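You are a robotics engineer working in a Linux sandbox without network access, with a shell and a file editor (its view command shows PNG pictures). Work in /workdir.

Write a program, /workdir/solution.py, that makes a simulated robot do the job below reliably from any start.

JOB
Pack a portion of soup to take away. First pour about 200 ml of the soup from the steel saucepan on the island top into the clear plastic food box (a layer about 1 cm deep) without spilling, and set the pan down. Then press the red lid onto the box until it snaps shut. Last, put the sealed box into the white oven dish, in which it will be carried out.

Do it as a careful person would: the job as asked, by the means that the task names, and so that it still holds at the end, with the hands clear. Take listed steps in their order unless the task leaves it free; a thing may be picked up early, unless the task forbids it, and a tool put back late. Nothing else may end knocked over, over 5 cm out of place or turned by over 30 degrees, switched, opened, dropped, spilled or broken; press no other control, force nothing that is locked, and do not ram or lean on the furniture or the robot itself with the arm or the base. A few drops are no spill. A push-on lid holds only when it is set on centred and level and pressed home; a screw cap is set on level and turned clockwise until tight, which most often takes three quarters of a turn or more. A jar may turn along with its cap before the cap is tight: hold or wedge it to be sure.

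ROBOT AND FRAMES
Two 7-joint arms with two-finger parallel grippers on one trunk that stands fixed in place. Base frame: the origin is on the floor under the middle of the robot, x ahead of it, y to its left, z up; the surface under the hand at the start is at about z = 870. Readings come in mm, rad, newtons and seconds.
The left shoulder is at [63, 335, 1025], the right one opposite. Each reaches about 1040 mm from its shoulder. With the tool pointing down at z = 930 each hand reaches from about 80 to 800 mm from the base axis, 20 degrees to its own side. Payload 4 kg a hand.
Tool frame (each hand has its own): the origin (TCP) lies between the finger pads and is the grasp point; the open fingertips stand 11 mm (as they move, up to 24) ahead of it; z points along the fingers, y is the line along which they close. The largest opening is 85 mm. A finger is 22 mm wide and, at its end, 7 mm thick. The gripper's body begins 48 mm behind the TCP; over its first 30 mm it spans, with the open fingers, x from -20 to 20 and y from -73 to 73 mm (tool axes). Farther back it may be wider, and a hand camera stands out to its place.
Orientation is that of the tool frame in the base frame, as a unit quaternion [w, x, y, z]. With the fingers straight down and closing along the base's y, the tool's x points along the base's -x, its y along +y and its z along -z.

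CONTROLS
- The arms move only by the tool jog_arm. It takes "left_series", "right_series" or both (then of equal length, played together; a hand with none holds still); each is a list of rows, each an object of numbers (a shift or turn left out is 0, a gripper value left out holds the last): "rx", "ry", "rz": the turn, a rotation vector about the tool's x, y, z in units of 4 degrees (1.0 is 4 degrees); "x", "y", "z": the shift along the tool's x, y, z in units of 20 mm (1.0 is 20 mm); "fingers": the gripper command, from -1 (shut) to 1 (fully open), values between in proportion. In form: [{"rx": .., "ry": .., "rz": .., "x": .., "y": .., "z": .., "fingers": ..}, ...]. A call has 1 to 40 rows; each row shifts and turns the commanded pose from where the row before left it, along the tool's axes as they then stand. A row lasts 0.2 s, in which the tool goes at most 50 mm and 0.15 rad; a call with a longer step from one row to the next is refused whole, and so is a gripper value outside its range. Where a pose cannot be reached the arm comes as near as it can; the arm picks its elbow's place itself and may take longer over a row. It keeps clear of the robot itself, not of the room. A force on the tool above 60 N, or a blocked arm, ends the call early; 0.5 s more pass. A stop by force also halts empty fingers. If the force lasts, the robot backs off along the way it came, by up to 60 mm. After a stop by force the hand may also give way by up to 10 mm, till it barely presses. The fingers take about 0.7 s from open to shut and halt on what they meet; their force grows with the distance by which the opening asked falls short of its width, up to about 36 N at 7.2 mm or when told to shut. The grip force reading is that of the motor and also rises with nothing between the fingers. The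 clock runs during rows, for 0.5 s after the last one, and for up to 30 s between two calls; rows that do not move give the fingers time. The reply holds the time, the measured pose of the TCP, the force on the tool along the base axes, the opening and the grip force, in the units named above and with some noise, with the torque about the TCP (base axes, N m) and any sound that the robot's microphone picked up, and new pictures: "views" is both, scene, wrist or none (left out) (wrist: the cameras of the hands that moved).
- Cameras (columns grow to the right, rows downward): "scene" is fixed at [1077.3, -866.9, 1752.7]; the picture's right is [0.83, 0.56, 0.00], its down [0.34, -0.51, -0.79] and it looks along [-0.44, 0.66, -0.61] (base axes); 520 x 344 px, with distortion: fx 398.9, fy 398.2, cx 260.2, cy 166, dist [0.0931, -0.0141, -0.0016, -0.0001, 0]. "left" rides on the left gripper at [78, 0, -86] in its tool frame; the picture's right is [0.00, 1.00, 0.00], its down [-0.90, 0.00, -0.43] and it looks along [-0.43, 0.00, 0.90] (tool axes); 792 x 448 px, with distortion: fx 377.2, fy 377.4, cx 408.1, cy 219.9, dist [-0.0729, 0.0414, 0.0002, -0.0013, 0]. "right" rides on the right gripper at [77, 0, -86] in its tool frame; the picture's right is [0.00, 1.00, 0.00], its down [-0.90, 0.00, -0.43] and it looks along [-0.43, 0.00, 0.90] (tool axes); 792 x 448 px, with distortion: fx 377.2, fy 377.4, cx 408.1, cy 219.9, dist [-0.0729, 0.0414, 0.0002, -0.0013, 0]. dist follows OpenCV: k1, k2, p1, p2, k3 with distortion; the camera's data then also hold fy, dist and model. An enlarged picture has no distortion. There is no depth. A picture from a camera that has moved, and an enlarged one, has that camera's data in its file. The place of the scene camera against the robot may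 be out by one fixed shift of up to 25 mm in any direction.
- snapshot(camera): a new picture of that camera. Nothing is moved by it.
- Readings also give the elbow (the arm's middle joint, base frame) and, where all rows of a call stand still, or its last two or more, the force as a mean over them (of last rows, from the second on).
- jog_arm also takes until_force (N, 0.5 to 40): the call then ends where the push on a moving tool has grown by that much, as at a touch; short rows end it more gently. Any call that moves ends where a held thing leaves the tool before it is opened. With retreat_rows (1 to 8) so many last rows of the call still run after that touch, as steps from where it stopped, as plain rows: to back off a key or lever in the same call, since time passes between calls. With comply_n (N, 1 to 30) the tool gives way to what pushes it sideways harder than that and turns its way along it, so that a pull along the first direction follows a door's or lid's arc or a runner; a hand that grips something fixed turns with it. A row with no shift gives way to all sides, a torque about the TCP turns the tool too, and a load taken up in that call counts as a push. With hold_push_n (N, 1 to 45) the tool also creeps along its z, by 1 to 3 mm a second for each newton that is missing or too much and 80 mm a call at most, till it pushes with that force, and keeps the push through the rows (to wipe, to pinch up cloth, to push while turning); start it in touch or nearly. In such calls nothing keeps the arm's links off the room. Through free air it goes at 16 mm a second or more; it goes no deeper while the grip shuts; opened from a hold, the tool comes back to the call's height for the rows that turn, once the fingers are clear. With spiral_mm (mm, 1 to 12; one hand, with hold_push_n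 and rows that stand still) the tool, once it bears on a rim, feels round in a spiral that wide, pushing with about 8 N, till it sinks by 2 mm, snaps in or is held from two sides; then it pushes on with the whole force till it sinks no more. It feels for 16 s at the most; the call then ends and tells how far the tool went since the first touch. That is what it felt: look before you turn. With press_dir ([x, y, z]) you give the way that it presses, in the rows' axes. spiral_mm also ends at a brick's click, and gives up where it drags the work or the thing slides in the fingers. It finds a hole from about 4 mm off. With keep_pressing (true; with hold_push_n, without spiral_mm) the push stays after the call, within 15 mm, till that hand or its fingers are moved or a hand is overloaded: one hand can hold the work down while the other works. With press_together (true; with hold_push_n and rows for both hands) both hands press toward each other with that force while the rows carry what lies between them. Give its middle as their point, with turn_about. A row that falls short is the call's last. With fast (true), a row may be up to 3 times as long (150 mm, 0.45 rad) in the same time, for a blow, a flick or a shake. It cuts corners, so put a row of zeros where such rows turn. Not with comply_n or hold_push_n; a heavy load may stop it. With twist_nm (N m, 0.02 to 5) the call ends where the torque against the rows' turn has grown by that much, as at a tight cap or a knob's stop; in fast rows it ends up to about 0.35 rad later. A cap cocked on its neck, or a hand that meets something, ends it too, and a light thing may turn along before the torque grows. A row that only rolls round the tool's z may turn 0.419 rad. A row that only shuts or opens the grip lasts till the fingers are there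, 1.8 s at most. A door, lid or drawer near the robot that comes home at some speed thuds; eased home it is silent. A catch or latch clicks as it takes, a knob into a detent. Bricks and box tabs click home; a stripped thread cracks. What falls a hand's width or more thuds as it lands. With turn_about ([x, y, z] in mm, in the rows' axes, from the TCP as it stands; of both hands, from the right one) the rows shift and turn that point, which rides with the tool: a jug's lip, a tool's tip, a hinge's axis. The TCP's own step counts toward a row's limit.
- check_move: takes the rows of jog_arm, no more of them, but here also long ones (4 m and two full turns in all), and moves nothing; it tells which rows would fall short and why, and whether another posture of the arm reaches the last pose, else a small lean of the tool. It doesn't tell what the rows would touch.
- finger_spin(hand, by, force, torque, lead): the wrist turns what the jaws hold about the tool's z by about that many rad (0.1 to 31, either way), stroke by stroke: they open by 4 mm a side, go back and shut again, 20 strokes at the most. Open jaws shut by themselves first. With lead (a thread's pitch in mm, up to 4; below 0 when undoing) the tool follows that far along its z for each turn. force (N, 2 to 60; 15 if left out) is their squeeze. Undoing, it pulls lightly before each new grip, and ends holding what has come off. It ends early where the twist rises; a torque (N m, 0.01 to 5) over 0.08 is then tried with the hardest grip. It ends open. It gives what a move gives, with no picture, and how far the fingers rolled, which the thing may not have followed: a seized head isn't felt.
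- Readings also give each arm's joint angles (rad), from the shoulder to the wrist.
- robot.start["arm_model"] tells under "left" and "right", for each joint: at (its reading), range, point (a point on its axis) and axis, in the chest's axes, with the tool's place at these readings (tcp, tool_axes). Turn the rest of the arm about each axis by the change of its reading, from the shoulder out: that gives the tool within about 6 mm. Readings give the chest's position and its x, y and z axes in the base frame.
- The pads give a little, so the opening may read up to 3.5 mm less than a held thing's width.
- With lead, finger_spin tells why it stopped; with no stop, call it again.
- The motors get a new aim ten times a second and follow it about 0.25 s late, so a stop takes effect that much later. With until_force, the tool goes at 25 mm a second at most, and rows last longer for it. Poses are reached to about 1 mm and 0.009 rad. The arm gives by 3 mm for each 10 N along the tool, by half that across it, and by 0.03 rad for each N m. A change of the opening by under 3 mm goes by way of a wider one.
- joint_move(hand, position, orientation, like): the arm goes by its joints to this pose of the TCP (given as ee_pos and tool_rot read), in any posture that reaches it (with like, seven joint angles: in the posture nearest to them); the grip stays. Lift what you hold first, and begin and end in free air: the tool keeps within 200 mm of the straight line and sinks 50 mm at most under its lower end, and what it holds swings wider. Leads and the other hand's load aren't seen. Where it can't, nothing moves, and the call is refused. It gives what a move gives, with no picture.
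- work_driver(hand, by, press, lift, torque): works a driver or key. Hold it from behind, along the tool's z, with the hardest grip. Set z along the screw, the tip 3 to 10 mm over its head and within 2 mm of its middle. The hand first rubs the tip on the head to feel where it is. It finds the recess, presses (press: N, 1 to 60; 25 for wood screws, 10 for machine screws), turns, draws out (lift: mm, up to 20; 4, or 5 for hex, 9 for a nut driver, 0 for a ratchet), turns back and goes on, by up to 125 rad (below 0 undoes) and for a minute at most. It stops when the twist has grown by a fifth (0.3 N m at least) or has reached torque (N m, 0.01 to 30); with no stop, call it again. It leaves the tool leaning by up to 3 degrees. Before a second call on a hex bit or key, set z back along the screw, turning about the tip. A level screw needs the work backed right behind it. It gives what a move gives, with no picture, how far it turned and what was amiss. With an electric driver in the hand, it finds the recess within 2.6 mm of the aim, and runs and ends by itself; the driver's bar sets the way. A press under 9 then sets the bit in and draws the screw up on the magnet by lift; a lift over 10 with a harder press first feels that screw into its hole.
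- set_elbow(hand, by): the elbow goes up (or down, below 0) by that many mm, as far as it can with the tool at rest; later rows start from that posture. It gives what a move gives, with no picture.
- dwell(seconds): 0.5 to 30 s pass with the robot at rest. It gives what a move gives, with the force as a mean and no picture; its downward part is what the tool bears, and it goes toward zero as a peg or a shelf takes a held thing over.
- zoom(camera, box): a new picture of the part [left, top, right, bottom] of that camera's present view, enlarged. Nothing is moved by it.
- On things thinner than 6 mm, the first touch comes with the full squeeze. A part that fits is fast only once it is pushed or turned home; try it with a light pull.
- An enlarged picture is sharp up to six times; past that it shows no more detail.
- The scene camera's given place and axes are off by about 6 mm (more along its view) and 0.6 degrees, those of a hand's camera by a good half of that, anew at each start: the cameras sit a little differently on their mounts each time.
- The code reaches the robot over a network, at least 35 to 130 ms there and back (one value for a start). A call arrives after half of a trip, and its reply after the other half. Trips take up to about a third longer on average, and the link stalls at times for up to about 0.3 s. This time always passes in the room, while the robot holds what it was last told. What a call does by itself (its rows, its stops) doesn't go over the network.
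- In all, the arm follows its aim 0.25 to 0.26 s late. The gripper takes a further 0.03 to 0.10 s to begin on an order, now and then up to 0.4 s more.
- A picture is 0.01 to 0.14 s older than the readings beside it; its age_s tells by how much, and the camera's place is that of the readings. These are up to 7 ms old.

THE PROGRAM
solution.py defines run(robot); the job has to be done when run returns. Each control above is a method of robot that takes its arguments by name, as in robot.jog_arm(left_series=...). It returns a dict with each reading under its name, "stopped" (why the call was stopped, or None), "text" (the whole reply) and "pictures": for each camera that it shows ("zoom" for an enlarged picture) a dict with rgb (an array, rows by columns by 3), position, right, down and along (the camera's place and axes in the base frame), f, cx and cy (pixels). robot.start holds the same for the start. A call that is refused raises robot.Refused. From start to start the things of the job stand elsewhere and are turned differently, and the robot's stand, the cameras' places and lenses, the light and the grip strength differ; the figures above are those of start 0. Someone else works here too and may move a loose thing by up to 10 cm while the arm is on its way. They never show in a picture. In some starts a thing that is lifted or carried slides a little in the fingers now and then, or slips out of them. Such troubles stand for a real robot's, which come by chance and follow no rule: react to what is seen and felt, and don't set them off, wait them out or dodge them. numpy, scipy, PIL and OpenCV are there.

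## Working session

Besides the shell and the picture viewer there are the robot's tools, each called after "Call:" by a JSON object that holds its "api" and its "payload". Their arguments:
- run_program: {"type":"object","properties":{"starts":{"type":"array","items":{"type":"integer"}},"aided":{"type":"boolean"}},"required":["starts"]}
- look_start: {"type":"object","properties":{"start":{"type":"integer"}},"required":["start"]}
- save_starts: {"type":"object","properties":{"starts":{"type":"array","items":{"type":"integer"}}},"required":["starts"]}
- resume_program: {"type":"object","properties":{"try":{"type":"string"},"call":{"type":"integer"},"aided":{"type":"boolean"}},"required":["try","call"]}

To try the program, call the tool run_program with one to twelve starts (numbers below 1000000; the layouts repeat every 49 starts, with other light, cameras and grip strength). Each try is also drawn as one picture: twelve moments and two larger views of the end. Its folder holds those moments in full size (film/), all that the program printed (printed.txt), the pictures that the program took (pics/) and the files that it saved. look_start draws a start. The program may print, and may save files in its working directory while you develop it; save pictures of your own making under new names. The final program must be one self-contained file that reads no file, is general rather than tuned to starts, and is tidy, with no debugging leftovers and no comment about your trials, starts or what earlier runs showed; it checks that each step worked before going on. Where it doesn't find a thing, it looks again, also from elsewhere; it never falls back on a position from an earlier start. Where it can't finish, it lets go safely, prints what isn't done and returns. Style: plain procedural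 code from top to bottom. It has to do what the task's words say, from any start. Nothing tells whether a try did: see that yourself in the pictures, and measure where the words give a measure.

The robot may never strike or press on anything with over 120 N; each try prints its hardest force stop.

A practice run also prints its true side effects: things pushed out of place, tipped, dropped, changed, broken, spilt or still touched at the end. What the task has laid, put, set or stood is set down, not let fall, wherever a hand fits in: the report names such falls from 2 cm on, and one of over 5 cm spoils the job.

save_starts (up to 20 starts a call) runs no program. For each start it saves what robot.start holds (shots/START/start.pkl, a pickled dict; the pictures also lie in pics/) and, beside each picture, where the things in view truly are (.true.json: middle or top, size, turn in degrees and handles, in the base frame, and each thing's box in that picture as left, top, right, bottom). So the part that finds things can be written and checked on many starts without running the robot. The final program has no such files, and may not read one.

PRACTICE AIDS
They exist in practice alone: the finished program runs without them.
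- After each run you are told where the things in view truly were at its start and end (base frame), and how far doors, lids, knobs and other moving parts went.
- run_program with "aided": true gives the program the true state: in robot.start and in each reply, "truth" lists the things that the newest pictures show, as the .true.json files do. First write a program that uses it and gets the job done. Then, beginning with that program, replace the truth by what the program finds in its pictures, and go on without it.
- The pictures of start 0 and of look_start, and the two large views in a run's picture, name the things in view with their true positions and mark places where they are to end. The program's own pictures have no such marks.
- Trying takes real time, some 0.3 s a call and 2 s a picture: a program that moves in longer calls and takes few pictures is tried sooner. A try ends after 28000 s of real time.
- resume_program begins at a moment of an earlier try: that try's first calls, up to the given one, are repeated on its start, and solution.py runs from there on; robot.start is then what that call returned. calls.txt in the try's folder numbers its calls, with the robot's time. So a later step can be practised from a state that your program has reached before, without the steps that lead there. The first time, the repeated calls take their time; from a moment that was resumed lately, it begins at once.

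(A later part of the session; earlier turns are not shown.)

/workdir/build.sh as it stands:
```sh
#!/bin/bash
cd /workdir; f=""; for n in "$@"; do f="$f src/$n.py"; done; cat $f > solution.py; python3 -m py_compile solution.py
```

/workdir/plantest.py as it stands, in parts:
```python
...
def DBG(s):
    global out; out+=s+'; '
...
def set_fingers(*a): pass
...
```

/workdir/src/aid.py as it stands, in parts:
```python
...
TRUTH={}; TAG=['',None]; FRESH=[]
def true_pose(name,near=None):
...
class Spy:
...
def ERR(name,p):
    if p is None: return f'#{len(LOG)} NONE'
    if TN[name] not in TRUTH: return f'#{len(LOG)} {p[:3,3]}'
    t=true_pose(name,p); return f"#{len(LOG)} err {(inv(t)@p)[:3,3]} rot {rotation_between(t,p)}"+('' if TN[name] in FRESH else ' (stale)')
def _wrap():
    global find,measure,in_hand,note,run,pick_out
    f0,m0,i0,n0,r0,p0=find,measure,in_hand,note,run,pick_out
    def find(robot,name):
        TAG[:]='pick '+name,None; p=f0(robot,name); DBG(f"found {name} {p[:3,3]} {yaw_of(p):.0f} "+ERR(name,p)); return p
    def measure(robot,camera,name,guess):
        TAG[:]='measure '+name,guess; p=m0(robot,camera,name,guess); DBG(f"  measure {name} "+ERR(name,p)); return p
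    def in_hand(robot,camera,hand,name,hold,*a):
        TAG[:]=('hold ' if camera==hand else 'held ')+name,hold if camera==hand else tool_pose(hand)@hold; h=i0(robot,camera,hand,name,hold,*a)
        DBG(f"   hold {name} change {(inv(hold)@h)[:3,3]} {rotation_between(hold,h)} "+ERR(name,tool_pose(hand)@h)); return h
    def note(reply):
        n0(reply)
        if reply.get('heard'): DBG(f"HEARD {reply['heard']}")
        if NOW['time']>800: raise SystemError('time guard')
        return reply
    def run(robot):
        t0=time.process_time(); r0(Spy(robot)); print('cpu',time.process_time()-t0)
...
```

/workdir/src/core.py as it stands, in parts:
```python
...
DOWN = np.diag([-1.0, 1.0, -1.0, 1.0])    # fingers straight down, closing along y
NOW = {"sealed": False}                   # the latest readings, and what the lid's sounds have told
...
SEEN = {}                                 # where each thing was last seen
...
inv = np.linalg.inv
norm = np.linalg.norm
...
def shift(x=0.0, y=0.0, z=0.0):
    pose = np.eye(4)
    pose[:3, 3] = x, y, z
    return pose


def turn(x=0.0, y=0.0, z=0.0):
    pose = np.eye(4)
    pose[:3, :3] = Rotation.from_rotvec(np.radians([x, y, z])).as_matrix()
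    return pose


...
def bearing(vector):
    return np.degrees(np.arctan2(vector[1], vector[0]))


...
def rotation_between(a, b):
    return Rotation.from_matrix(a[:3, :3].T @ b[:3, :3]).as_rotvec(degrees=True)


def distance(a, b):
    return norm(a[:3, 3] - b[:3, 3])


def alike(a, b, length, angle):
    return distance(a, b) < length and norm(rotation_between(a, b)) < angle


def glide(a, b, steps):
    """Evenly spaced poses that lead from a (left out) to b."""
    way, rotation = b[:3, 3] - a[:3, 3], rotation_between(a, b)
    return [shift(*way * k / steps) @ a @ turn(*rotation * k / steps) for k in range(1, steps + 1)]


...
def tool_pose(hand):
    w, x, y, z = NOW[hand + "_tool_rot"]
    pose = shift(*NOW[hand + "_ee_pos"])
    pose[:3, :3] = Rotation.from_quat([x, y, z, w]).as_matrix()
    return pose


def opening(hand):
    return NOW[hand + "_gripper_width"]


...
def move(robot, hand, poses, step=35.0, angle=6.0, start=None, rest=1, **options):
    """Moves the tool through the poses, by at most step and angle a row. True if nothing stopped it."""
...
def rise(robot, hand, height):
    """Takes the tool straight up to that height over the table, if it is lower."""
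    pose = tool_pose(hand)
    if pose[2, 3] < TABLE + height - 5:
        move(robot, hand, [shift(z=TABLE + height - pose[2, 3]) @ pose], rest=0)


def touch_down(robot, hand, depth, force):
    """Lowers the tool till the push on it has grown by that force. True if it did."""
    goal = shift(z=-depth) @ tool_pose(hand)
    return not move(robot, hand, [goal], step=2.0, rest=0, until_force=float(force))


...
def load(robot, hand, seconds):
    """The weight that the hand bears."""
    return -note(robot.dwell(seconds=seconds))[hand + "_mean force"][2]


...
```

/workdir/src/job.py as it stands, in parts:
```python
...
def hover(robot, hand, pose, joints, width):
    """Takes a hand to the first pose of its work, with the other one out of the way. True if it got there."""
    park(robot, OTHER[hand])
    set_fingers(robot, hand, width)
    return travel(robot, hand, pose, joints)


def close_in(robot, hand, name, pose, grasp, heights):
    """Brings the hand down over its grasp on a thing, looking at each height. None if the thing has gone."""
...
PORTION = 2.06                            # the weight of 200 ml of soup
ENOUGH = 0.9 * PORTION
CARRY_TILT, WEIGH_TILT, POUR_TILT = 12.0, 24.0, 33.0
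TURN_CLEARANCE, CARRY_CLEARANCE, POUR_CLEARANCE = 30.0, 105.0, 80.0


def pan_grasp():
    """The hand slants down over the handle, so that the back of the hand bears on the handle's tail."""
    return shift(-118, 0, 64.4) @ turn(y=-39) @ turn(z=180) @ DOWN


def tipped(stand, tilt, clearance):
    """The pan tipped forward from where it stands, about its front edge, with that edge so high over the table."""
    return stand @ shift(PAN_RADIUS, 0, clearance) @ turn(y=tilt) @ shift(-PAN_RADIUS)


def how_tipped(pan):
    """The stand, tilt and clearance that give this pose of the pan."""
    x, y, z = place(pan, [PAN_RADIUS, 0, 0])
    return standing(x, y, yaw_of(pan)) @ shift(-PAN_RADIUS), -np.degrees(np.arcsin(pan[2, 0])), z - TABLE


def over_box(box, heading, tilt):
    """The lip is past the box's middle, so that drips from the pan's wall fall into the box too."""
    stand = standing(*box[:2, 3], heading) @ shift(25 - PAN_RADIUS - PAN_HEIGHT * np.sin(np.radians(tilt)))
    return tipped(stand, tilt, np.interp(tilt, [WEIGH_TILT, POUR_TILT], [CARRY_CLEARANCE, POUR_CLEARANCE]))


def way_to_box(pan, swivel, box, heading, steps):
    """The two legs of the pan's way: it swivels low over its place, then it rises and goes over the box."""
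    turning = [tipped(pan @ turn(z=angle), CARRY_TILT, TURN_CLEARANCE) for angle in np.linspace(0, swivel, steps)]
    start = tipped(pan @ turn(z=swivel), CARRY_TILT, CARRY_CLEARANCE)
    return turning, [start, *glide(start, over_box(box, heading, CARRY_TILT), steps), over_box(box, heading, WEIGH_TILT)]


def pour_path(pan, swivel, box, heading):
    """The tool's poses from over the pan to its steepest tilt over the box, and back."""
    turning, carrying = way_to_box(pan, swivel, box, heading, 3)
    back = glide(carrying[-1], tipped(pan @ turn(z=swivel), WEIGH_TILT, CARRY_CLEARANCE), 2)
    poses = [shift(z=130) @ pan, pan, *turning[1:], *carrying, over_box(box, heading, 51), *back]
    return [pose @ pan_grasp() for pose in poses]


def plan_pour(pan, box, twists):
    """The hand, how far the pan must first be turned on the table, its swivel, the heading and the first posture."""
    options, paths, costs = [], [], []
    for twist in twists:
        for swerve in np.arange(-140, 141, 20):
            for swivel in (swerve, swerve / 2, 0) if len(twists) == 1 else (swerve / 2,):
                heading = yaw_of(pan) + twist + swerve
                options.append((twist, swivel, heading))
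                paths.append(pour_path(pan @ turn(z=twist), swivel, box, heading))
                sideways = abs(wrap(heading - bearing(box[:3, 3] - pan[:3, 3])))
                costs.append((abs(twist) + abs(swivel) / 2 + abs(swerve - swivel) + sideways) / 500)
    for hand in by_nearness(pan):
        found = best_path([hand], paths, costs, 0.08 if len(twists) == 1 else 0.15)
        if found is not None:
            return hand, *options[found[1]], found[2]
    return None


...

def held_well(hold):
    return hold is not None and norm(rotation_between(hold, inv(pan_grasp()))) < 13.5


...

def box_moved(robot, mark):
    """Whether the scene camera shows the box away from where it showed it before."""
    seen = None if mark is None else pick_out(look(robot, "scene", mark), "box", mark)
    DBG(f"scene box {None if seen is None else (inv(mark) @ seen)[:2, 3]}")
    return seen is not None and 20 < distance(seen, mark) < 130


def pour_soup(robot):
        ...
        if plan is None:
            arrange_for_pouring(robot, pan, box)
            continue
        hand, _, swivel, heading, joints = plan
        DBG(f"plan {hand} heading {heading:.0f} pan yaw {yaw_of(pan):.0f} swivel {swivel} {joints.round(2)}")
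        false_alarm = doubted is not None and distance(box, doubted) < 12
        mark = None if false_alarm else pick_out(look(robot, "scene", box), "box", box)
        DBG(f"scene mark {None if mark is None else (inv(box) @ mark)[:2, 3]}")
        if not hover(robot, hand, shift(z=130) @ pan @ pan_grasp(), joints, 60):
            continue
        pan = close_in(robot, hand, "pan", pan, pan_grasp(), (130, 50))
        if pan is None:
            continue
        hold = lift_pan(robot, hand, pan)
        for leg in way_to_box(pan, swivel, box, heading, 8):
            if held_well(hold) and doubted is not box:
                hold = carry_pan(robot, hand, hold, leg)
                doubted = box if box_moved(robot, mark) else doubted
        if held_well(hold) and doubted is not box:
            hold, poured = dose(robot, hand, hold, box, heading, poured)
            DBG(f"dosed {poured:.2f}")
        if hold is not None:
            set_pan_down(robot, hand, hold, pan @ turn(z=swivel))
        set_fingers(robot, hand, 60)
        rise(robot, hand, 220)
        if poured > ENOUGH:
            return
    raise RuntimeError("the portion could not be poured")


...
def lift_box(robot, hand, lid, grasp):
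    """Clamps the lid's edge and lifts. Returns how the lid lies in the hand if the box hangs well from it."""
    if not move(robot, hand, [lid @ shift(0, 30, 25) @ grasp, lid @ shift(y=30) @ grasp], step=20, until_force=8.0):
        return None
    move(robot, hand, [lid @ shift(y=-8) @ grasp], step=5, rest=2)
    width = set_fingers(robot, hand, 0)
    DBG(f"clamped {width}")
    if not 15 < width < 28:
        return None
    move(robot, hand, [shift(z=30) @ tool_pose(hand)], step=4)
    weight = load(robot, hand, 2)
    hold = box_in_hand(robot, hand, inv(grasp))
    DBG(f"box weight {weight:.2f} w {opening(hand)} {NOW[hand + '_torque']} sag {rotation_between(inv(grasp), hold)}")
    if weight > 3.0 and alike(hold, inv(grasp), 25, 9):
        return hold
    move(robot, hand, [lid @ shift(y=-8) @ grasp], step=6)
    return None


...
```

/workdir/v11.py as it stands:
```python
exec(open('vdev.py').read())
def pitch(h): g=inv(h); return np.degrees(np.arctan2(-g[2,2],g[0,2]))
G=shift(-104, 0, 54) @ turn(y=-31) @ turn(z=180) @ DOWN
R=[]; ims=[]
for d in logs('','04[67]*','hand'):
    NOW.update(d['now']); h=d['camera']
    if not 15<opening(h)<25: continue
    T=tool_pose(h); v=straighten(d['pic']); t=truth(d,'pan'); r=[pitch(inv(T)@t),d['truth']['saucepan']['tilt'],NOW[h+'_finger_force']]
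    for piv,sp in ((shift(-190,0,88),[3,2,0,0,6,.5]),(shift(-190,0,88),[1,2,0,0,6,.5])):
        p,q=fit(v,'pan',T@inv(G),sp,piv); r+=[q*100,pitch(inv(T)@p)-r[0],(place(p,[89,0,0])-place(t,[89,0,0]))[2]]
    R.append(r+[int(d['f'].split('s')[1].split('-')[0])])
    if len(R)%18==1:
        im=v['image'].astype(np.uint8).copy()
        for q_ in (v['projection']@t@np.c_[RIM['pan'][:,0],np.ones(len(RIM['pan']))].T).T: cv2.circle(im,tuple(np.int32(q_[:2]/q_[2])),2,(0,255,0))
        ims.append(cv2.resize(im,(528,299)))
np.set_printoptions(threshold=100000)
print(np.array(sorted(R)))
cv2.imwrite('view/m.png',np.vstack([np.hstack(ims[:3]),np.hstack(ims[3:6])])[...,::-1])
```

View /workdir/view/m.png

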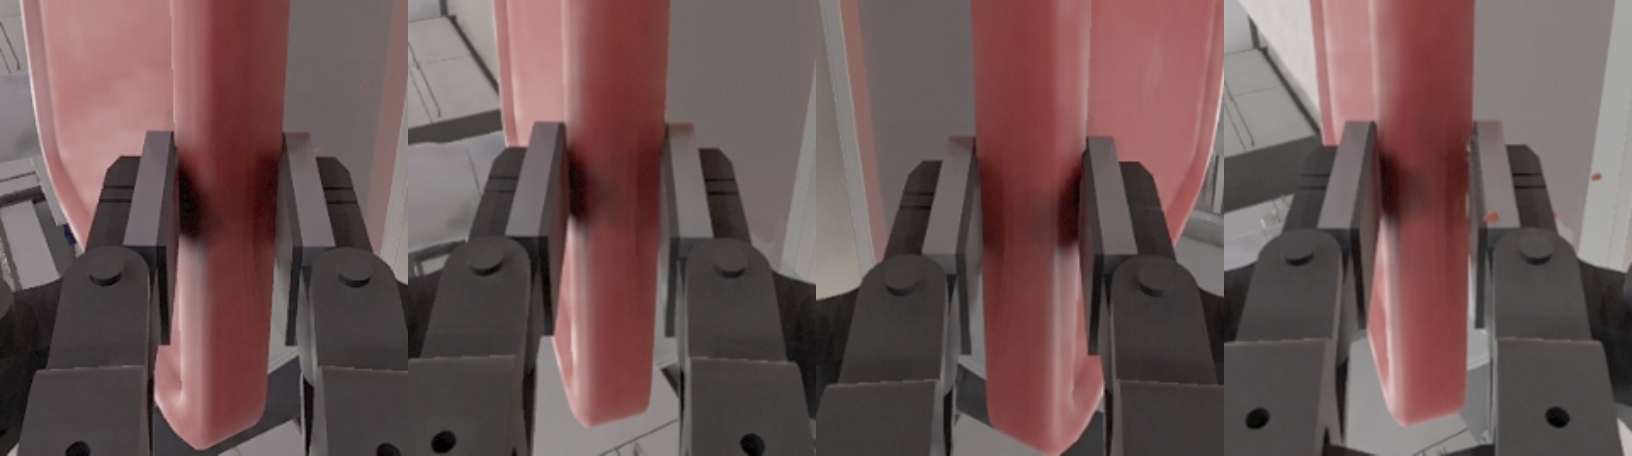

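```bash
cd /workdir; python3 - <<'EOF'
j=open('src/job.py').read()
j=j.replace("CARRY_TILT, WEIGH_TILT, POUR_TILT = 12.0, 24.0, 33.0","CARRY_TILT, POUR_TILT = 18.0, 33.0")
j=j.replace("TURN_CLEARANCE, CARRY_CLEARANCE, POUR_CLEARANCE = 30.0, 105.0, 80.0","TURN_CLEARANCE, CARRY_CLEARANCE, POUR_CLEARANCE = 30.0, 100.0, 85.0")
a=j.index('def pan_grasp'); b=j.index('def tipped')
j=j[:a]+'''def pan_grasp():
    """The fingers curl round the handle and their tips prop the wall; the back of the hand bears on the handle's tail."""
    return shift(-104, 0, 54) @ turn(y=-32) @ turn(z=180) @ DOWN


'''+j[b:]
j=j.replace("[WEIGH_TILT, POUR_TILT]","[CARRY_TILT, POUR_TILT]")
a=j.index('def way_to_box'); b=j.index('def plan_pour')
j=j[:a]+'''def way_to_box(pan, swivel, box, heading, steps):
    """The two legs of the pan's way: it swivels low over its place, then it rises and goes over the box."""
    turning = [tipped(pan @ turn(z=angle), CARRY_TILT, TURN_CLEARANCE) for angle in np.linspace(0, swivel, steps)]
    start = tipped(pan @ turn(z=swivel), CARRY_TILT, CARRY_CLEARANCE)
    return turning, [start, *glide(start, over_box(box, heading, CARRY_TILT), steps)]


def pour_path(pan, swivel, box, heading):
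    """The tool's poses from over the pan to its steepest tilt over the box."""
    turning, carrying = way_to_box(pan, swivel, box, heading, 4)
    poses = [pan @ shift(-12, 0, 145), pan, *turning[1:], *carrying, over_box(box, heading, 35), over_box(box, heading, 50)]
    return [pose @ pan_grasp() for pose in poses]


'''+j[b:]
a=j.index('def held_well'); b=j.index('def box_moved')
j=j[:a]+'''def grip_pan(robot, hand, pan):
    """Comes down on the handle, edges up to the wall and shuts the fingers. Returns how the pan lies in the hand, or None."""
    grasp = pan @ shift(-12) @ pan_grasp()
    move(robot, hand, [shift(z=14) @ grasp], step=20)
    if not touch_down(robot, hand, 28, 2) or tool_pose(hand)[2, 3] > grasp[2, 3] + 6:
        return None
    DBG(f"pan touched at {tool_pose(hand)[2, 3] - grasp[2, 3]:.1f}")
    set_fingers(robot, hand, 36)
    move(robot, hand, [shift(*pan[:3, :3] @ [20, 0, 1]) @ tool_pose(hand)], step=2, rest=2)
    if not 12 < set_fingers(robot, hand, 0) < 30:
        return None
    NOW["curled force"] = NOW[hand + "_finger_force"]
    return inv(pan_grasp())


def held_well(hold):
    return hold is not None and norm(rotation_between(hold, inv(pan_grasp()))) < 6


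def carry_pan(robot, hand, hold, poses, step=15.0):
    """Carries the pan through the poses. Returns how it then lies in the hand, or None if it has left.

    The grip force rises when the handle slides from the curled fingers down between their pads.
    """
    move(robot, hand, [pose @ inv(hold) for pose in poses], step=step, angle=3, rest=2)
    DBG(f"  pan w {opening(hand)} g {NOW[hand + '_finger_force']} of {NOW['curled force']} F {NOW[hand + '_contact_force']} {NOW['stopped']}")
    if opening(hand) < 8:
        return None
    if NOW[hand + "_finger_force"] < NOW["curled force"] + 1.8:
        return hold
    return in_hand(robot, hand, hand, "pan", hold, [4, 2, 1, 0, 7, 0.5], shift(-205, 0, 88))


def clear_of_box(pan, stand=None):
    """The pan righted and raised only as far as it needs to keep its soup and clear the box: a level pan pulls hardest."""
    beneath, tilt, clearance = how_tipped(pan)
    return tipped(beneath if stand is None else stand, min(tilt, POUR_TILT - 3), max(clearance, POUR_CLEARANCE))


def set_pan_down(robot, hand, hold, home):
    """Brings the pan back to its place, stands it on its front edge and only then lets the handle down."""
    pan = tool_pose(hand) @ hold
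    if distance(how_tipped(pan)[0], home) > 70:
        way = [clear_of_box(pan), *glide(clear_of_box(pan), clear_of_box(pan, home), 8)]
        hold = carry_pan(robot, hand, hold, way, step=15 if held_well(hold) else 8)
    if hold is not None:
        SEEN["pan"], tilt, _ = how_tipped(tool_pose(hand) @ hold)
        move(robot, hand, [tipped(SEEN["pan"], angle, 0) @ inv(hold) for angle in np.linspace(tilt, 4, 5)], step=8, angle=2)
        weight = load(robot, hand, 1)
        if weight > 2:
            touch_down(robot, hand, 50, weight - 0.5)
        DBG(f"pan low, load {weight:.1f}; down {tool_pose(hand)[2, 3]:.1f} {NOW[hand + '_contact_force']}")


def leave_pan(robot, hand):
    """Opens the fingers and draws them back from under the rim before the hand goes up."""
    set_fingers(robot, hand, 60)
    back = turn(z=bearing(tool_pose(hand)[:3, 0]))[:3, :3] @ [-14, 0, 4]
    move(robot, hand, [shift(*back) @ tool_pose(hand)], step=6, rest=0)
    rise(robot, hand, 220)


def dose(robot, hand, hold, box, heading, poured):
    """Tips the pan over the box till the portion's weight has left it. Returns the hold and the weight poured."""
    full, tilt = load(robot, hand, 7) + poured, POUR_TILT
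    for _ in range(3):
        while poured < PORTION - 0.1 and tilt < 60:
            tilt += np.clip(1.3 * (PORTION - poured - 0.15), 0.4, 2)
            move(robot, hand, [over_box(box, heading, tilt) @ inv(hold)], step=10, angle=2, rest=6)
            poured = full + NOW.get(hand + "_mean force", NOW[hand + "_contact_force"])[2]
            DBG(f"   tilt {tilt:.1f} poured {poured:.2f} w {opening(hand)} g {NOW[hand + '_finger_force']}")
        hold = carry_pan(robot, hand, hold, glide(tool_pose(hand) @ hold, over_box(box, heading, CARRY_TILT), 6))
        if hold is not None and not held_well(hold):
            hold = carry_pan(robot, hand, hold, [clear_of_box(tool_pose(hand) @ hold)], step=4)
        if hold is None:
            raise RuntimeError("the pan slipped out of the hand")
        poured, tilt = full - load(robot, hand, 5), tilt - 1
        if poured > ENOUGH or not held_well(hold):
            break
    return hold, poured


'''+j[b:]
a=j.index('''        if not hover(robot, hand, shift(z=130) @ pan @ pan_grasp()'''); b=j.index('        if poured > ENOUGH:\n            return')
j=j[:a]+'''        if not hover(robot, hand, pour_path(pan, swivel, box, heading)[0], joints, 60):
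            continue
        pan = close_in(robot, hand, "pan", pan, shift(-12) @ pan_grasp(), (145, 70))
        if pan is None:
            continue
        hold = grip_pan(robot, hand, pan)
        if hold is not None:
            hold = carry_pan(robot, hand, hold, [tipped(pan, CARRY_TILT, height) for height in (0, TURN_CLEARANCE)], step=7)
        for leg in way_to_box(pan, swivel, box, heading, 8):
            if held_well(hold) and doubted is not box:
                hold = carry_pan(robot, hand, hold, leg)
                doubted = box if box_moved(robot, mark) else doubted
        if held_well(hold) and doubted is not box and alike(tool_pose(hand) @ hold, over_box(box, heading, CARRY_TILT), 25, 8):
            DBG(PANERR(robot, hand, hold))
            hold, poured = dose(robot, hand, hold, box, heading, poured)
            DBG(f"dosed {poured:.2f} " + PANERR(robot, hand, hold))
        if hold is not None:
            set_pan_down(robot, hand, hold, pan @ turn(z=swivel))
        leave_pan(robot, hand)
'''+j[b:]
j=j.replace("alike(hold, inv(grasp), 25, 9)","alike(hold, inv(grasp), 30, 15)")
open('src/job.py','w').write(j)
a=open('src/aid.py').read()
a=a.replace("def _wrap():","""def PANERR(robot,hand,hold):
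    TAG[:]='check pan',hold; robot.snapshot(camera=hand)
    return ERR('pan',tool_pose(hand)@hold)+(f" clearance {how_tipped(true_pose('pan'))[2]:.0f}" if TRUTH else '')
def _wrap():""")
open('src/aid.py','w').write(a)
EOF
grep -n WEIGH src/job.py; ./build.sh core see job aid
export MALLOC_TRIM_THRESHOLD_=1000000000 MALLOC_MMAP_THRESHOLD_=1000000000 OMP_NUM_THREADS=1 OPENBLAS_NUM_THREADS=1
(timeout 560 python3 plantest.py a $(seq 0 24) > /tmp/p1.txt 2>&1 &  timeout 560 python3 plantest.py a $(seq 25 48) > /tmp/p2.txt 2>&1; wait); cat /tmp/p1.txt /tmp/p2.txt | sed 's/| lid.*cost//'
sed -i 's/for piv,sp in .*/for piv,sp in ((shift(-205,0,88),[4,2,1,0,7,.5]),):/' v11.py; python3 v11.py | head -14
```

```text
0 pour r yaw 46 +60 > 106 (bearing 92 375)  0.32; arrange box [0. 0.] twist 75; l; | pack l -103>-39 A (2)
1 twist pan by -40; r; pour r yaw 75 +10 > 95 (bearing 111 324)  0.24; arrange box [0. 0.] twist 60; l; | pack l -136>-54 B (3)
2 pour r yaw -2 +80 > 78 (bearing 106 471)  0.00; | pack r 96>79 A (1)
3 pour r yaw -90 +60 > -30 (bearing 86 410)  0.32; arrange box [0. 0.] twist 60; r; | pack l -101>-18 B (1)
4 pour r yaw -86 +0 > -86 (bearing 142 339)  0.24; arrange box [0. 0.] twist 60; l; | pack l -130>-25 A (2)
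5 twist pan by -40; r; pour r yaw 74 +20 > 114 (bearing 100 265)  0.32; arrange box [0. 0.] twist -75; r; | pack l -91>-61 A (3)
6 twist pan by -120; r; pour r yaw 86 +40 > 126 (bearing 83 513)  0.04; | pack l -113>-6 B (2)
7 twist pan by -120; r; pour r yaw 67 +30 > 127 (bearing 99 605)  0.28; arrange box [0. 0.] twist -75; l; | pack l -95>-92 A (3)
8 pour r yaw -18 +70 > 122 (bearing 124 399)  0.04; | pack l -129>-15 A (1)
9 pour r yaw 44 +0 > 104 (bearing 106 366)  0.12; arrange box [0. 0.] twist 15; r; | pack l -130>13 A (2)
10 twist pan by -20; r; pour r yaw 106 +20 > 126 (bearing 88 378)  0.24; arrange box [0. 0.] twist -60; l; | pack r 109>6 B (3)
11 twist pan by -60; r; pour r yaw 58 +20 > 98 (bearing 91 305)  0.24; arrange box [0. 0.] twist -75; l; | pack l -89>-43 A (2)
12 draw box [-60.6 -35. ]; l; pour r yaw 71 +30 > 131 (bearing 103 356)  0.12; arrange box [0. 0.] twist 60; r; | pack l -108>-64 A (4)
13 pour r yaw -85 +0 > -45 (bearing 97 411)  0.28; arrange box [0. 0.] twist 75; l; | pack l -116>-1 B (1)
14 twist pan by -40; r; pour r yaw 104 +0 > 104 (bearing 67 320)  0.24; arrange box [0. 0.] twist -60; l; | pack l -84>-41 A (2)
15 pour r yaw 82 +20 > 102 (bearing 97 368)  0.12; arrange box [0. 0.] twist 60; r; | pack r 83>59 A (2)
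16 pour l yaw 24 +30 > 84 (bearing 165 353)  0.12; arrange box [0. 0.] twist 60; l; | pack l -82>22 B (2)
17 pour r yaw 97 +20 > 117 (bearing 92 321)  0.00; | pack l -83>-5 B (1)
18 pour r yaw -34 +60 > 86 (bearing 112 608)  0.28; arrange box [0. 0.] twist -60; l; | pack r 117>53 A (2)
19 pour r yaw 83 +40 > 123 (bearing 93 249)  0.00; | pack l -105>14 A (1)
20 pour r yaw 47 +0 > 107 (bearing 111 394)  0.16; arrange box [0. 0.] twist -45; l; | pack r 102>5 B (2)
21 draw box [-120.    0.]; r; pour r yaw 26 +0 > 86 (bearing 93 403)  0.00; | pack r 90>-7 A (3)
22 draw box [-120.    0.]; r; pour r yaw 25 +0 > 105 (bearing 111 426)  0.20; arrange box [0. 0.] twist -75; r; | pack l -70>-62 A (4)
23 pour r yaw 74 +20 > 94 (bearing 90 244)  0.08; arrange box [0. 0.] twist -30; r; | pack l -90>-25 B (2)
24 pour r yaw -8 +60 > 112 (bearing 125 314)  0.24; arrange box [0. 0.] twist 75; r; | pack r 73>-8 B (1)
25 twist pan by 60; r; pour r yaw -108 +40 > -68 (bearing 80 444)  0.20; arrange box [0. 0.] twist -60; r; | pack r -50>10 B (2)
26 twist pan by -80; r; pour r yaw 95 +20 > 115 (bearing 94 280)  0.00; | pack l -111>-34 A (2)
27 twist pan by -60; r; pour r yaw 92 +40 > 132 (bearing 97 406)  0.12; arrange box [0. 0.] twist -60; l; | pack r 119>32 A (3)
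28 twist pan by 60; r; pour l yaw -89 +0 > 51 (bearing 75 350)  0.20; arrange box [0. 0.] twist 30; r; | pack l -117>-49 A (2)
29 pour r yaw -43 +0 > -43 (bearing 95 528)  0.08; | pack r 106>13 B (1)
30 twist pan by -20; r; pour r yaw 97 +20 > 117 (bearing 94 387)  0.00; | pack l -96>-26 A (2)
31 twist pan by -80; r; pour r yaw 81 +20 > 101 (bearing 82 473)  0.00; arrange box [0. 0.] twist 45; l; | pack r 78>10 B (3)
32 twist pan by -100; r; pour r yaw 83 +20 > 103 (bearing 89 287)  0.70; | pack l 22>8 B (2)
33 draw box [-70.   0.]; l; twist pan by -80; r; pour r yaw 72 +40 > 112 (bearing 78 483)  0.00; | pack r 114>29 A (3)
34 draw box [-60.6 -35. ]; r; twist pan by -40; r; pour r yaw 47 +30 > 107 (bearing 98 526)  0.12; arrange box [0. 0.] twist -60; l; | pack r 105>77 B (5)
35 draw box [-70.   0.]; r; pour r yaw 2 +50 > 102 (bearing 112 395)  0.32; arrange box [0. 0.] twist 60; r; | pack l -110>-14 B (4)
36 twist pan by -60; r; pour r yaw 17 +0 > 117 (bearing 109 485)  0.00; | pack l -81>-29 A (2)
37 twist pan by 40; r; pour r yaw -94 +60 > -34 (bearing 87 376)  0.00; | pack l -114>-57 A (2)
38 twist pan by -100; r; pour l yaw -10 +0 > 50 (bearing 73 328)  0.04; | pack l 39>-57 A (1)
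39 twist pan by -100; r; pour r yaw 75 +0 > 75 (bearing 71 244)  0.00; | pack l -105>-21 B (2)
40 pour r yaw 71 +0 > 131 (bearing 116 502)  0.08; | pack r 134>15 B (1)
41 pour r yaw 62 +20 > 102 (bearing 115 324)  0.00; | pack l -95>-58 B (1)
42 pour r yaw -16 +0 > 124 (bearing 123 426)  0.28; arrange box [0. 0.] twist -45; l; | pack r 122>51 A (2)
43 twist pan by -140; r; pour r yaw 61 +30 > 121 (bearing 91 420)  0.00; | pack l -125>-63 B (2)
44 pour r yaw -101 +0 > -41 (bearing 78 457)  0.04; arrange box [0. 0.] twist 30; r; | pack l -124>-12 A (1)
45 draw box [-110.  -190.5]; l; twist pan by -80; r; pour r yaw 32 +40 > 112 (bearing 109 462)  0.12; arrange box [0. 0.] twist 30; r; | pack r 83>34 B (5)
46 pour r yaw 9 +50 > 109 (bearing 121 328)  0.00; arrange box [0. 0.] twist 45; r; | pack l -131>16 A (2)
47 pour r yaw 58 +30 > 118 (bearing 114 271)  0.04; | pack l -106>-54 A (1)
48 twist pan by 120; r; pour r yaw -78 +40 > -38 (bearing 112 588)  0.24; arrange box [0. 0.] twist -60; l; | pack r 117>60 A (3)
[[ 33.8  25.   22.3  26.6  12.2  63.5  21. ]
 [ 40.7  24.   22.6  27.9  10.   41.9  21. ]
 [ 42.6  36.   23.2  27.6   8.4  31.9  21. ]
 [ 44.9   1.   19.2  58.6   1.6  -0.1   2. ]
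 [ 44.9   8.   19.9  57.    1.6   0.7   2. ]
 [ 45.2  21.   19.3  54.1   2.1   1.9   2. ]
 [ 46.2  21.   20.3  47.9   2.3   2.6   2. ]
 [ 46.9  20.   19.8  50.1   2.5   2.4   2. ]
 [ 47.4  24.   19.8  48.5   2.    1.    2. ]
 [ 50.7   0.   22.7  54.8  -0.2  -5.6  21. ]
 [ 51.5   0.   19.5  54.8   0.2  -3.7   2. ]
 [ 51.5  20.   19.9  50.1   0.3  -2.2   2. ]
 [ 54.9   9.   13.4  46.2   0.4  -2.6   2. ]
 [ 55.1   1.   13.2  50.   -0.3  -5.3   2. ]
```

```bash
cd /workdir; ls; wc -l src/*.py; cat build.sh; cat src/core.py
```

```text
__pycache__
build.sh
build0.sh
e1.py
e10.py
e11.py
e12.py
e13.py
e14.py
e2.py
e3.py
e4.py
e5.py
e6.py
e7.py
e8.py
e9.py
kin0.py
last.sh
lib0.py
logs.py
mont.py
pics
plantest.py
pourlog.py
reach1.py
runs
shots
solution.py
src
start0
tab.py
v1.py
v10.py
v11.py
v12.py
v2.py
v3.py
v4.py
v4s.py
v5.py
v6.py
v7.py
v8.py
v9.py
vdev.py
view
vt.py
    59 src/aid.py
    54 src/aid0.py
   264 src/core.py
   264 src/core_v3.py
   655 src/job.py
   399 src/job_v1.py
   584 src/job_v2.py
   627 src/job_v3.py
   645 src/job_v4.py
   237 src/see.py
    20 src/see0.py
   151 src/see_v1.py
   228 src/see_v3.py
   237 src/see_v4.py
    15 src/t1.py
    31 src/x1.py
    21 src/x2.py
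    25 src/x3.py
    32 src/x4.py
  4548 total
#!/bin/bash
cd /workdir; f=""; for n in "$@"; do f="$f src/$n.py"; done; cat $f > solution.py; python3 -m py_compile solution.py
"""Pours a portion of soup into the food box, snaps the lid on and puts the box into the oven dish.

Lengths are in mm, forces in N and turns in degrees, but joint angles in rad. A pose is a 4x4
matrix. The pose of a thing lies in the middle of its underside, with x along its long side;
the pan's x points from the handle to the lip.
"""
import re

import cv2
import numpy as np
from scipy.optimize import differential_evolution
from scipy.spatial.distance import cdist
from scipy.spatial.transform import Rotation

TABLE = 870.0
HANDS = ("left", "right")
OTHER = {"left": "right", "right": "left"}
UP = np.array([0.0, 0.0, 1.0])
DOWN = np.diag([-1.0, 1.0, -1.0, 1.0])    # fingers straight down, closing along y
NOW = {"sealed": False}                   # the latest readings, and what the lid's sounds have told
MOUNTS = {}                               # where each hand's camera sits on its tool
SEEN = {}                                 # where each thing was last seen
FOOTING = []                              # all the spots where things have stood
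inv = np.linalg.inv
norm = np.linalg.norm


# ---------------------------------------------------------------- poses

def shift(x=0.0, y=0.0, z=0.0):
    pose = np.eye(4)
    pose[:3, 3] = x, y, z
    return pose


def turn(x=0.0, y=0.0, z=0.0):
    pose = np.eye(4)
    pose[:3, :3] = Rotation.from_rotvec(np.radians([x, y, z])).as_matrix()
    return pose


def standing(x, y, yaw, height=0.0):
    return shift(x, y, TABLE + height) @ turn(z=yaw)


def bearing(vector):
    return np.degrees(np.arctan2(vector[1], vector[0]))


def yaw_of(pose):
    return bearing(pose[:3, 0])


def wrap(angle, period=360.0):
    return (angle + period / 2) % period - period / 2


def place(pose, points):
    return np.asarray(points, float) @ pose[:3, :3].T + pose[:3, 3]


def rotation_between(a, b):
    return Rotation.from_matrix(a[:3, :3].T @ b[:3, :3]).as_rotvec(degrees=True)


def distance(a, b):
    return norm(a[:3, 3] - b[:3, 3])


def alike(a, b, length, angle):
    return distance(a, b) < length and norm(rotation_between(a, b)) < angle


def glide(a, b, steps):
    """Evenly spaced poses that lead from a (left out) to b."""
    way, rotation = b[:3, 3] - a[:3, 3], rotation_between(a, b)
    return [shift(*way * k / steps) @ a @ turn(*rotation * k / steps) for k in range(1, steps + 1)]


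# ---------------------------------------------------------------- reach

def shoulder(hand):
    return np.add(NOW["arm_model"][hand]["point"][1], NOW["chest position"])


def forward(hand, joints):
    """Tool position and axes, and the joints' points and axes, for rows of joint angles."""
    model = NOW["arm_model"][hand]
    axes = np.tile(np.eye(3), (len(joints), 1, 1))
    origin = np.tile(NOW["chest position"], (len(joints), 1))
    points, hinges = [], []
    for axis, point, angle in zip(model["axis"], np.array(model["point"]), (joints - model["at"]).T):
        axis = np.array(axis) / norm(axis)
        points.append(axes @ point + origin)
        hinges.append(axes @ axis)
        cross, angle = np.cross(np.eye(3), axis), angle[:, None, None]
        axes = axes @ (np.eye(3) + np.sin(angle) * cross + (1 - np.cos(angle)) * (cross @ cross))
        origin = points[-1] - axes @ point
    return (axes @ model["tcp"] + origin, axes @ np.transpose(model["tool_axes"]),
            np.stack(points, 1), np.stack(hinges, 1))


def inverse(hand, poses, joints, rounds):
    """Joint angles for the poses, and how much ease is left in each posture (below 0: out of reach)."""
    low, high = np.transpose(NOW["arm_model"][hand]["range"])
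    for k in range(rounds):
        tool, axes, points, hinges = forward(hand, joints)
        twist = Rotation.from_matrix(poses[:, :3, :3] @ axes.transpose(0, 2, 1)).as_rotvec()
        error = np.hstack([(poses[:, :3, 3] - tool) / 300, twist])[..., None]
        effect = np.concatenate([np.cross(hinges, tool[:, None] - points) / 300, hinges], 2)
        jacobian = effect.transpose(0, 2, 1)
        margin = np.minimum(joints - low, high - joints)
        relax = 0.15 * np.sign((low + high) / 2 - joints) * np.clip(0.6 - margin, 0, 1) * (k < rounds - 5)
        step = relax + (effect @ np.linalg.solve(jacobian @ effect + 0.002 * np.eye(6),
                                                 error - jacobian @ relax[..., None]))[..., 0]
        joints = np.clip(joints + step / np.maximum(1, 2 * np.abs(step).max(1, keepdims=True)), low, high)
    elbow, wrist = points[:, 3], points[:, 5]
    post = (shoulder("left") + shoulder("right"))[:2] / 2
    room = np.min([elbow[:, 2] - TABLE - 150, wrist[:, 2] - TABLE - 110, norm(elbow[:, :2] - post, axis=1) - 130,
                   norm(wrist[:, :2] - post, axis=1) - 170, norm(tool[:, :2] - post, axis=1) - 190], axis=0)
    ease = np.minimum(margin.min(1), room / 100)
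    return joints, np.where(norm(error[..., 0], axis=1) < 0.01, ease, -1.0)


def rate_paths(hand, paths, least=0.08):
    """A score for each path of tool poses, and the posture to begin it in. With less ease than least it is -inf."""
    paths, present = np.array(paths), np.array(NOW[hand + "_joint angles"])
    seeds = np.array([[0, 0.4, 0, 1.5, roll, bend, spin] for spin in (-2, 0, 2)
                      for roll, bend in ((0, 1.2), (0, -0.8), (1.5, 1.0), (-1.5, 1.0))])
    seeds = np.tile(np.vstack([seeds, present]), (len(paths), 1, 1))
    tool = forward(hand, seeds[0, :1])[0][0]
    wrists = paths[:, :, :3, 3] - 310 * paths[:, :, :3, 2] - shoulder(hand)
    seeds[:, :-1, 0] = np.radians(wrap(bearing(tool - shoulder(hand)) - bearing(wrists[:, 0].T)))[:, None]
    chains, joints = np.repeat(paths, seeds.shape[1], axis=0), seeds.reshape(-1, 7)
    ease = np.repeat((735 - norm(wrists, axis=2).max(1)) / 100, seeds.shape[1])
    for k in range(paths.shape[1]):
        alive = ease > least
        if alive.any():
            joints[alive], left = inverse(hand, chains[alive, k], joints[alive], 12 if k else 30)
            ease[alive] = np.minimum(ease[alive], left)
        if k == 0:
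            first = joints.copy()
    score = np.where(ease > least, 1 + 2 * np.minimum(ease, 0.4) - 0.025 * np.abs(first - present).sum(1), -np.inf)
    score, first = score.reshape(len(paths), -1), first.reshape(len(paths), -1, 7)
    return score.max(1), first[np.arange(len(paths)), score.argmax(1)]


def best_path(hands, paths, costs, least=0.08):
    """The hand, number and first posture of the best path, or None where none can be followed.

    costs holds a number for each path, or for each hand and path.
    """
    best, top = None, -np.inf
    for hand, cost in zip(hands, np.broadcast_to(costs, (len(hands), len(paths)))):
        scores, postures = rate_paths(hand, paths, least)
        scores = scores - cost
        if scores.max() > top:
            best, top = (hand, int(scores.argmax()), postures[scores.argmax()]), scores.max()
    return best


# ---------------------------------------------------------------- motion

def note(reply):
    for hand in HANDS:
        NOW.pop(hand + "_mean force", None)
    NOW.update(reply)
    for sound in re.findall("snap|pop", str(reply.get("heard"))):
        NOW["sealed"] = sound == "snap"
    return reply


def tool_pose(hand):
    w, x, y, z = NOW[hand + "_tool_rot"]
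    pose = shift(*NOW[hand + "_ee_pos"])
    pose[:3, :3] = Rotation.from_quat([x, y, z, w]).as_matrix()
    return pose


def opening(hand):
    return NOW[hand + "_gripper_width"]


def rows_along(start, poses, step, angle):
    rows = []
    for goal in poses:
        steps = int(max(distance(start, goal) / step, norm(rotation_between(start, goal)) / angle)) + 1
        for pose in glide(start, goal, steps):
            values = [*(inv(start) @ pose)[:3, 3] / 20, *rotation_between(start, pose) / 4]
            rows.append(dict(zip(("x", "y", "z", "rx", "ry", "rz"), map(float, values))))
            start = pose
    return rows


def move(robot, hand, poses, step=35.0, angle=6.0, start=None, rest=1, **options):
    """Moves the tool through the poses, by at most step and angle a row. True if nothing stopped it."""
    rows = rows_along(tool_pose(hand) if start is None else start, poses, step, angle) + [{}] * rest
    for first in range(0, len(rows), 40):
        if note(robot.jog_arm(**{hand + "_series": rows[first:first + 40]}, **options))["stopped"]:
            return False
    return True


def rise(robot, hand, height):
    """Takes the tool straight up to that height over the table, if it is lower."""
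    pose = tool_pose(hand)
    if pose[2, 3] < TABLE + height - 5:
        move(robot, hand, [shift(z=TABLE + height - pose[2, 3]) @ pose], rest=0)


def touch_down(robot, hand, depth, force):
    """Lowers the tool till the push on it has grown by that force. True if it did."""
    goal = shift(z=-depth) @ tool_pose(hand)
    return not move(robot, hand, [goal], step=2.0, rest=0, until_force=float(force))


def set_fingers(robot, hand, width):
    note(robot.jog_arm(**{hand + "_series": [{"fingers": width / 42.5 - 1}]}))
    return opening(hand)


def load(robot, hand, seconds):
    """The weight that the hand bears."""
    return -note(robot.dwell(seconds=seconds))[hand + "_mean force"][2]


def swing(robot, hand, pose, joints=None):
    """Takes an empty hand through free air to a pose high over the table. True if it got there."""
    rise(robot, hand, 200)
    if joints is None:
        found = best_path([hand], [[pose]], [0])
        if found is None:
            return False
        joints = found[2]
    x, y, z, w = Rotation.from_matrix(pose[:3, :3]).as_quat().tolist()
    try:
        note(robot.joint_move(hand=hand, position=pose[:3, 3].tolist(), orientation=[w, x, y, z], like=joints.tolist()))
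    except robot.Refused as e:
        DBG(f"refused {hand} {str(e)[:150]}")
        return False
    return alike(tool_pose(hand), pose, 15, 5)


def travel(robot, hand, pose, joints=None):
    """Swings a hand to a pose, if need be with a stop halfway, high up and well ahead of the trunk."""
    if swing(robot, hand, pose, joints):
        return True
    halfway = glide(tool_pose(hand), pose, 2)[0]
    halfway[:3, 3] = max(halfway[0, 3], 480), halfway[1, 3], TABLE + 350
    return swing(robot, hand, halfway) and swing(robot, hand, pose, joints)


def let_go(robot, hand):
    """Sets down whatever a hand still holds, and opens the fingers."""
    if NOW[hand + "_finger_force"] > 5 and opening(hand) > 3:
        touch_down(robot, hand, tool_pose(hand)[2, 3] - TABLE - 25, 2)
        set_fingers(robot, hand, min(opening(hand) + 25, 85))


def park(robot, hand):
    """Puts a hand aside, where it hides nothing and is out of the other's way."""
    x, y, _ = shoulder(hand)
    pose = shift(x + 200, y + np.sign(y) * 260, TABLE + 330) @ turn(z=180) @ DOWN
    return alike(tool_pose(hand), pose, 30, 10) or travel(robot, hand, pose)
```

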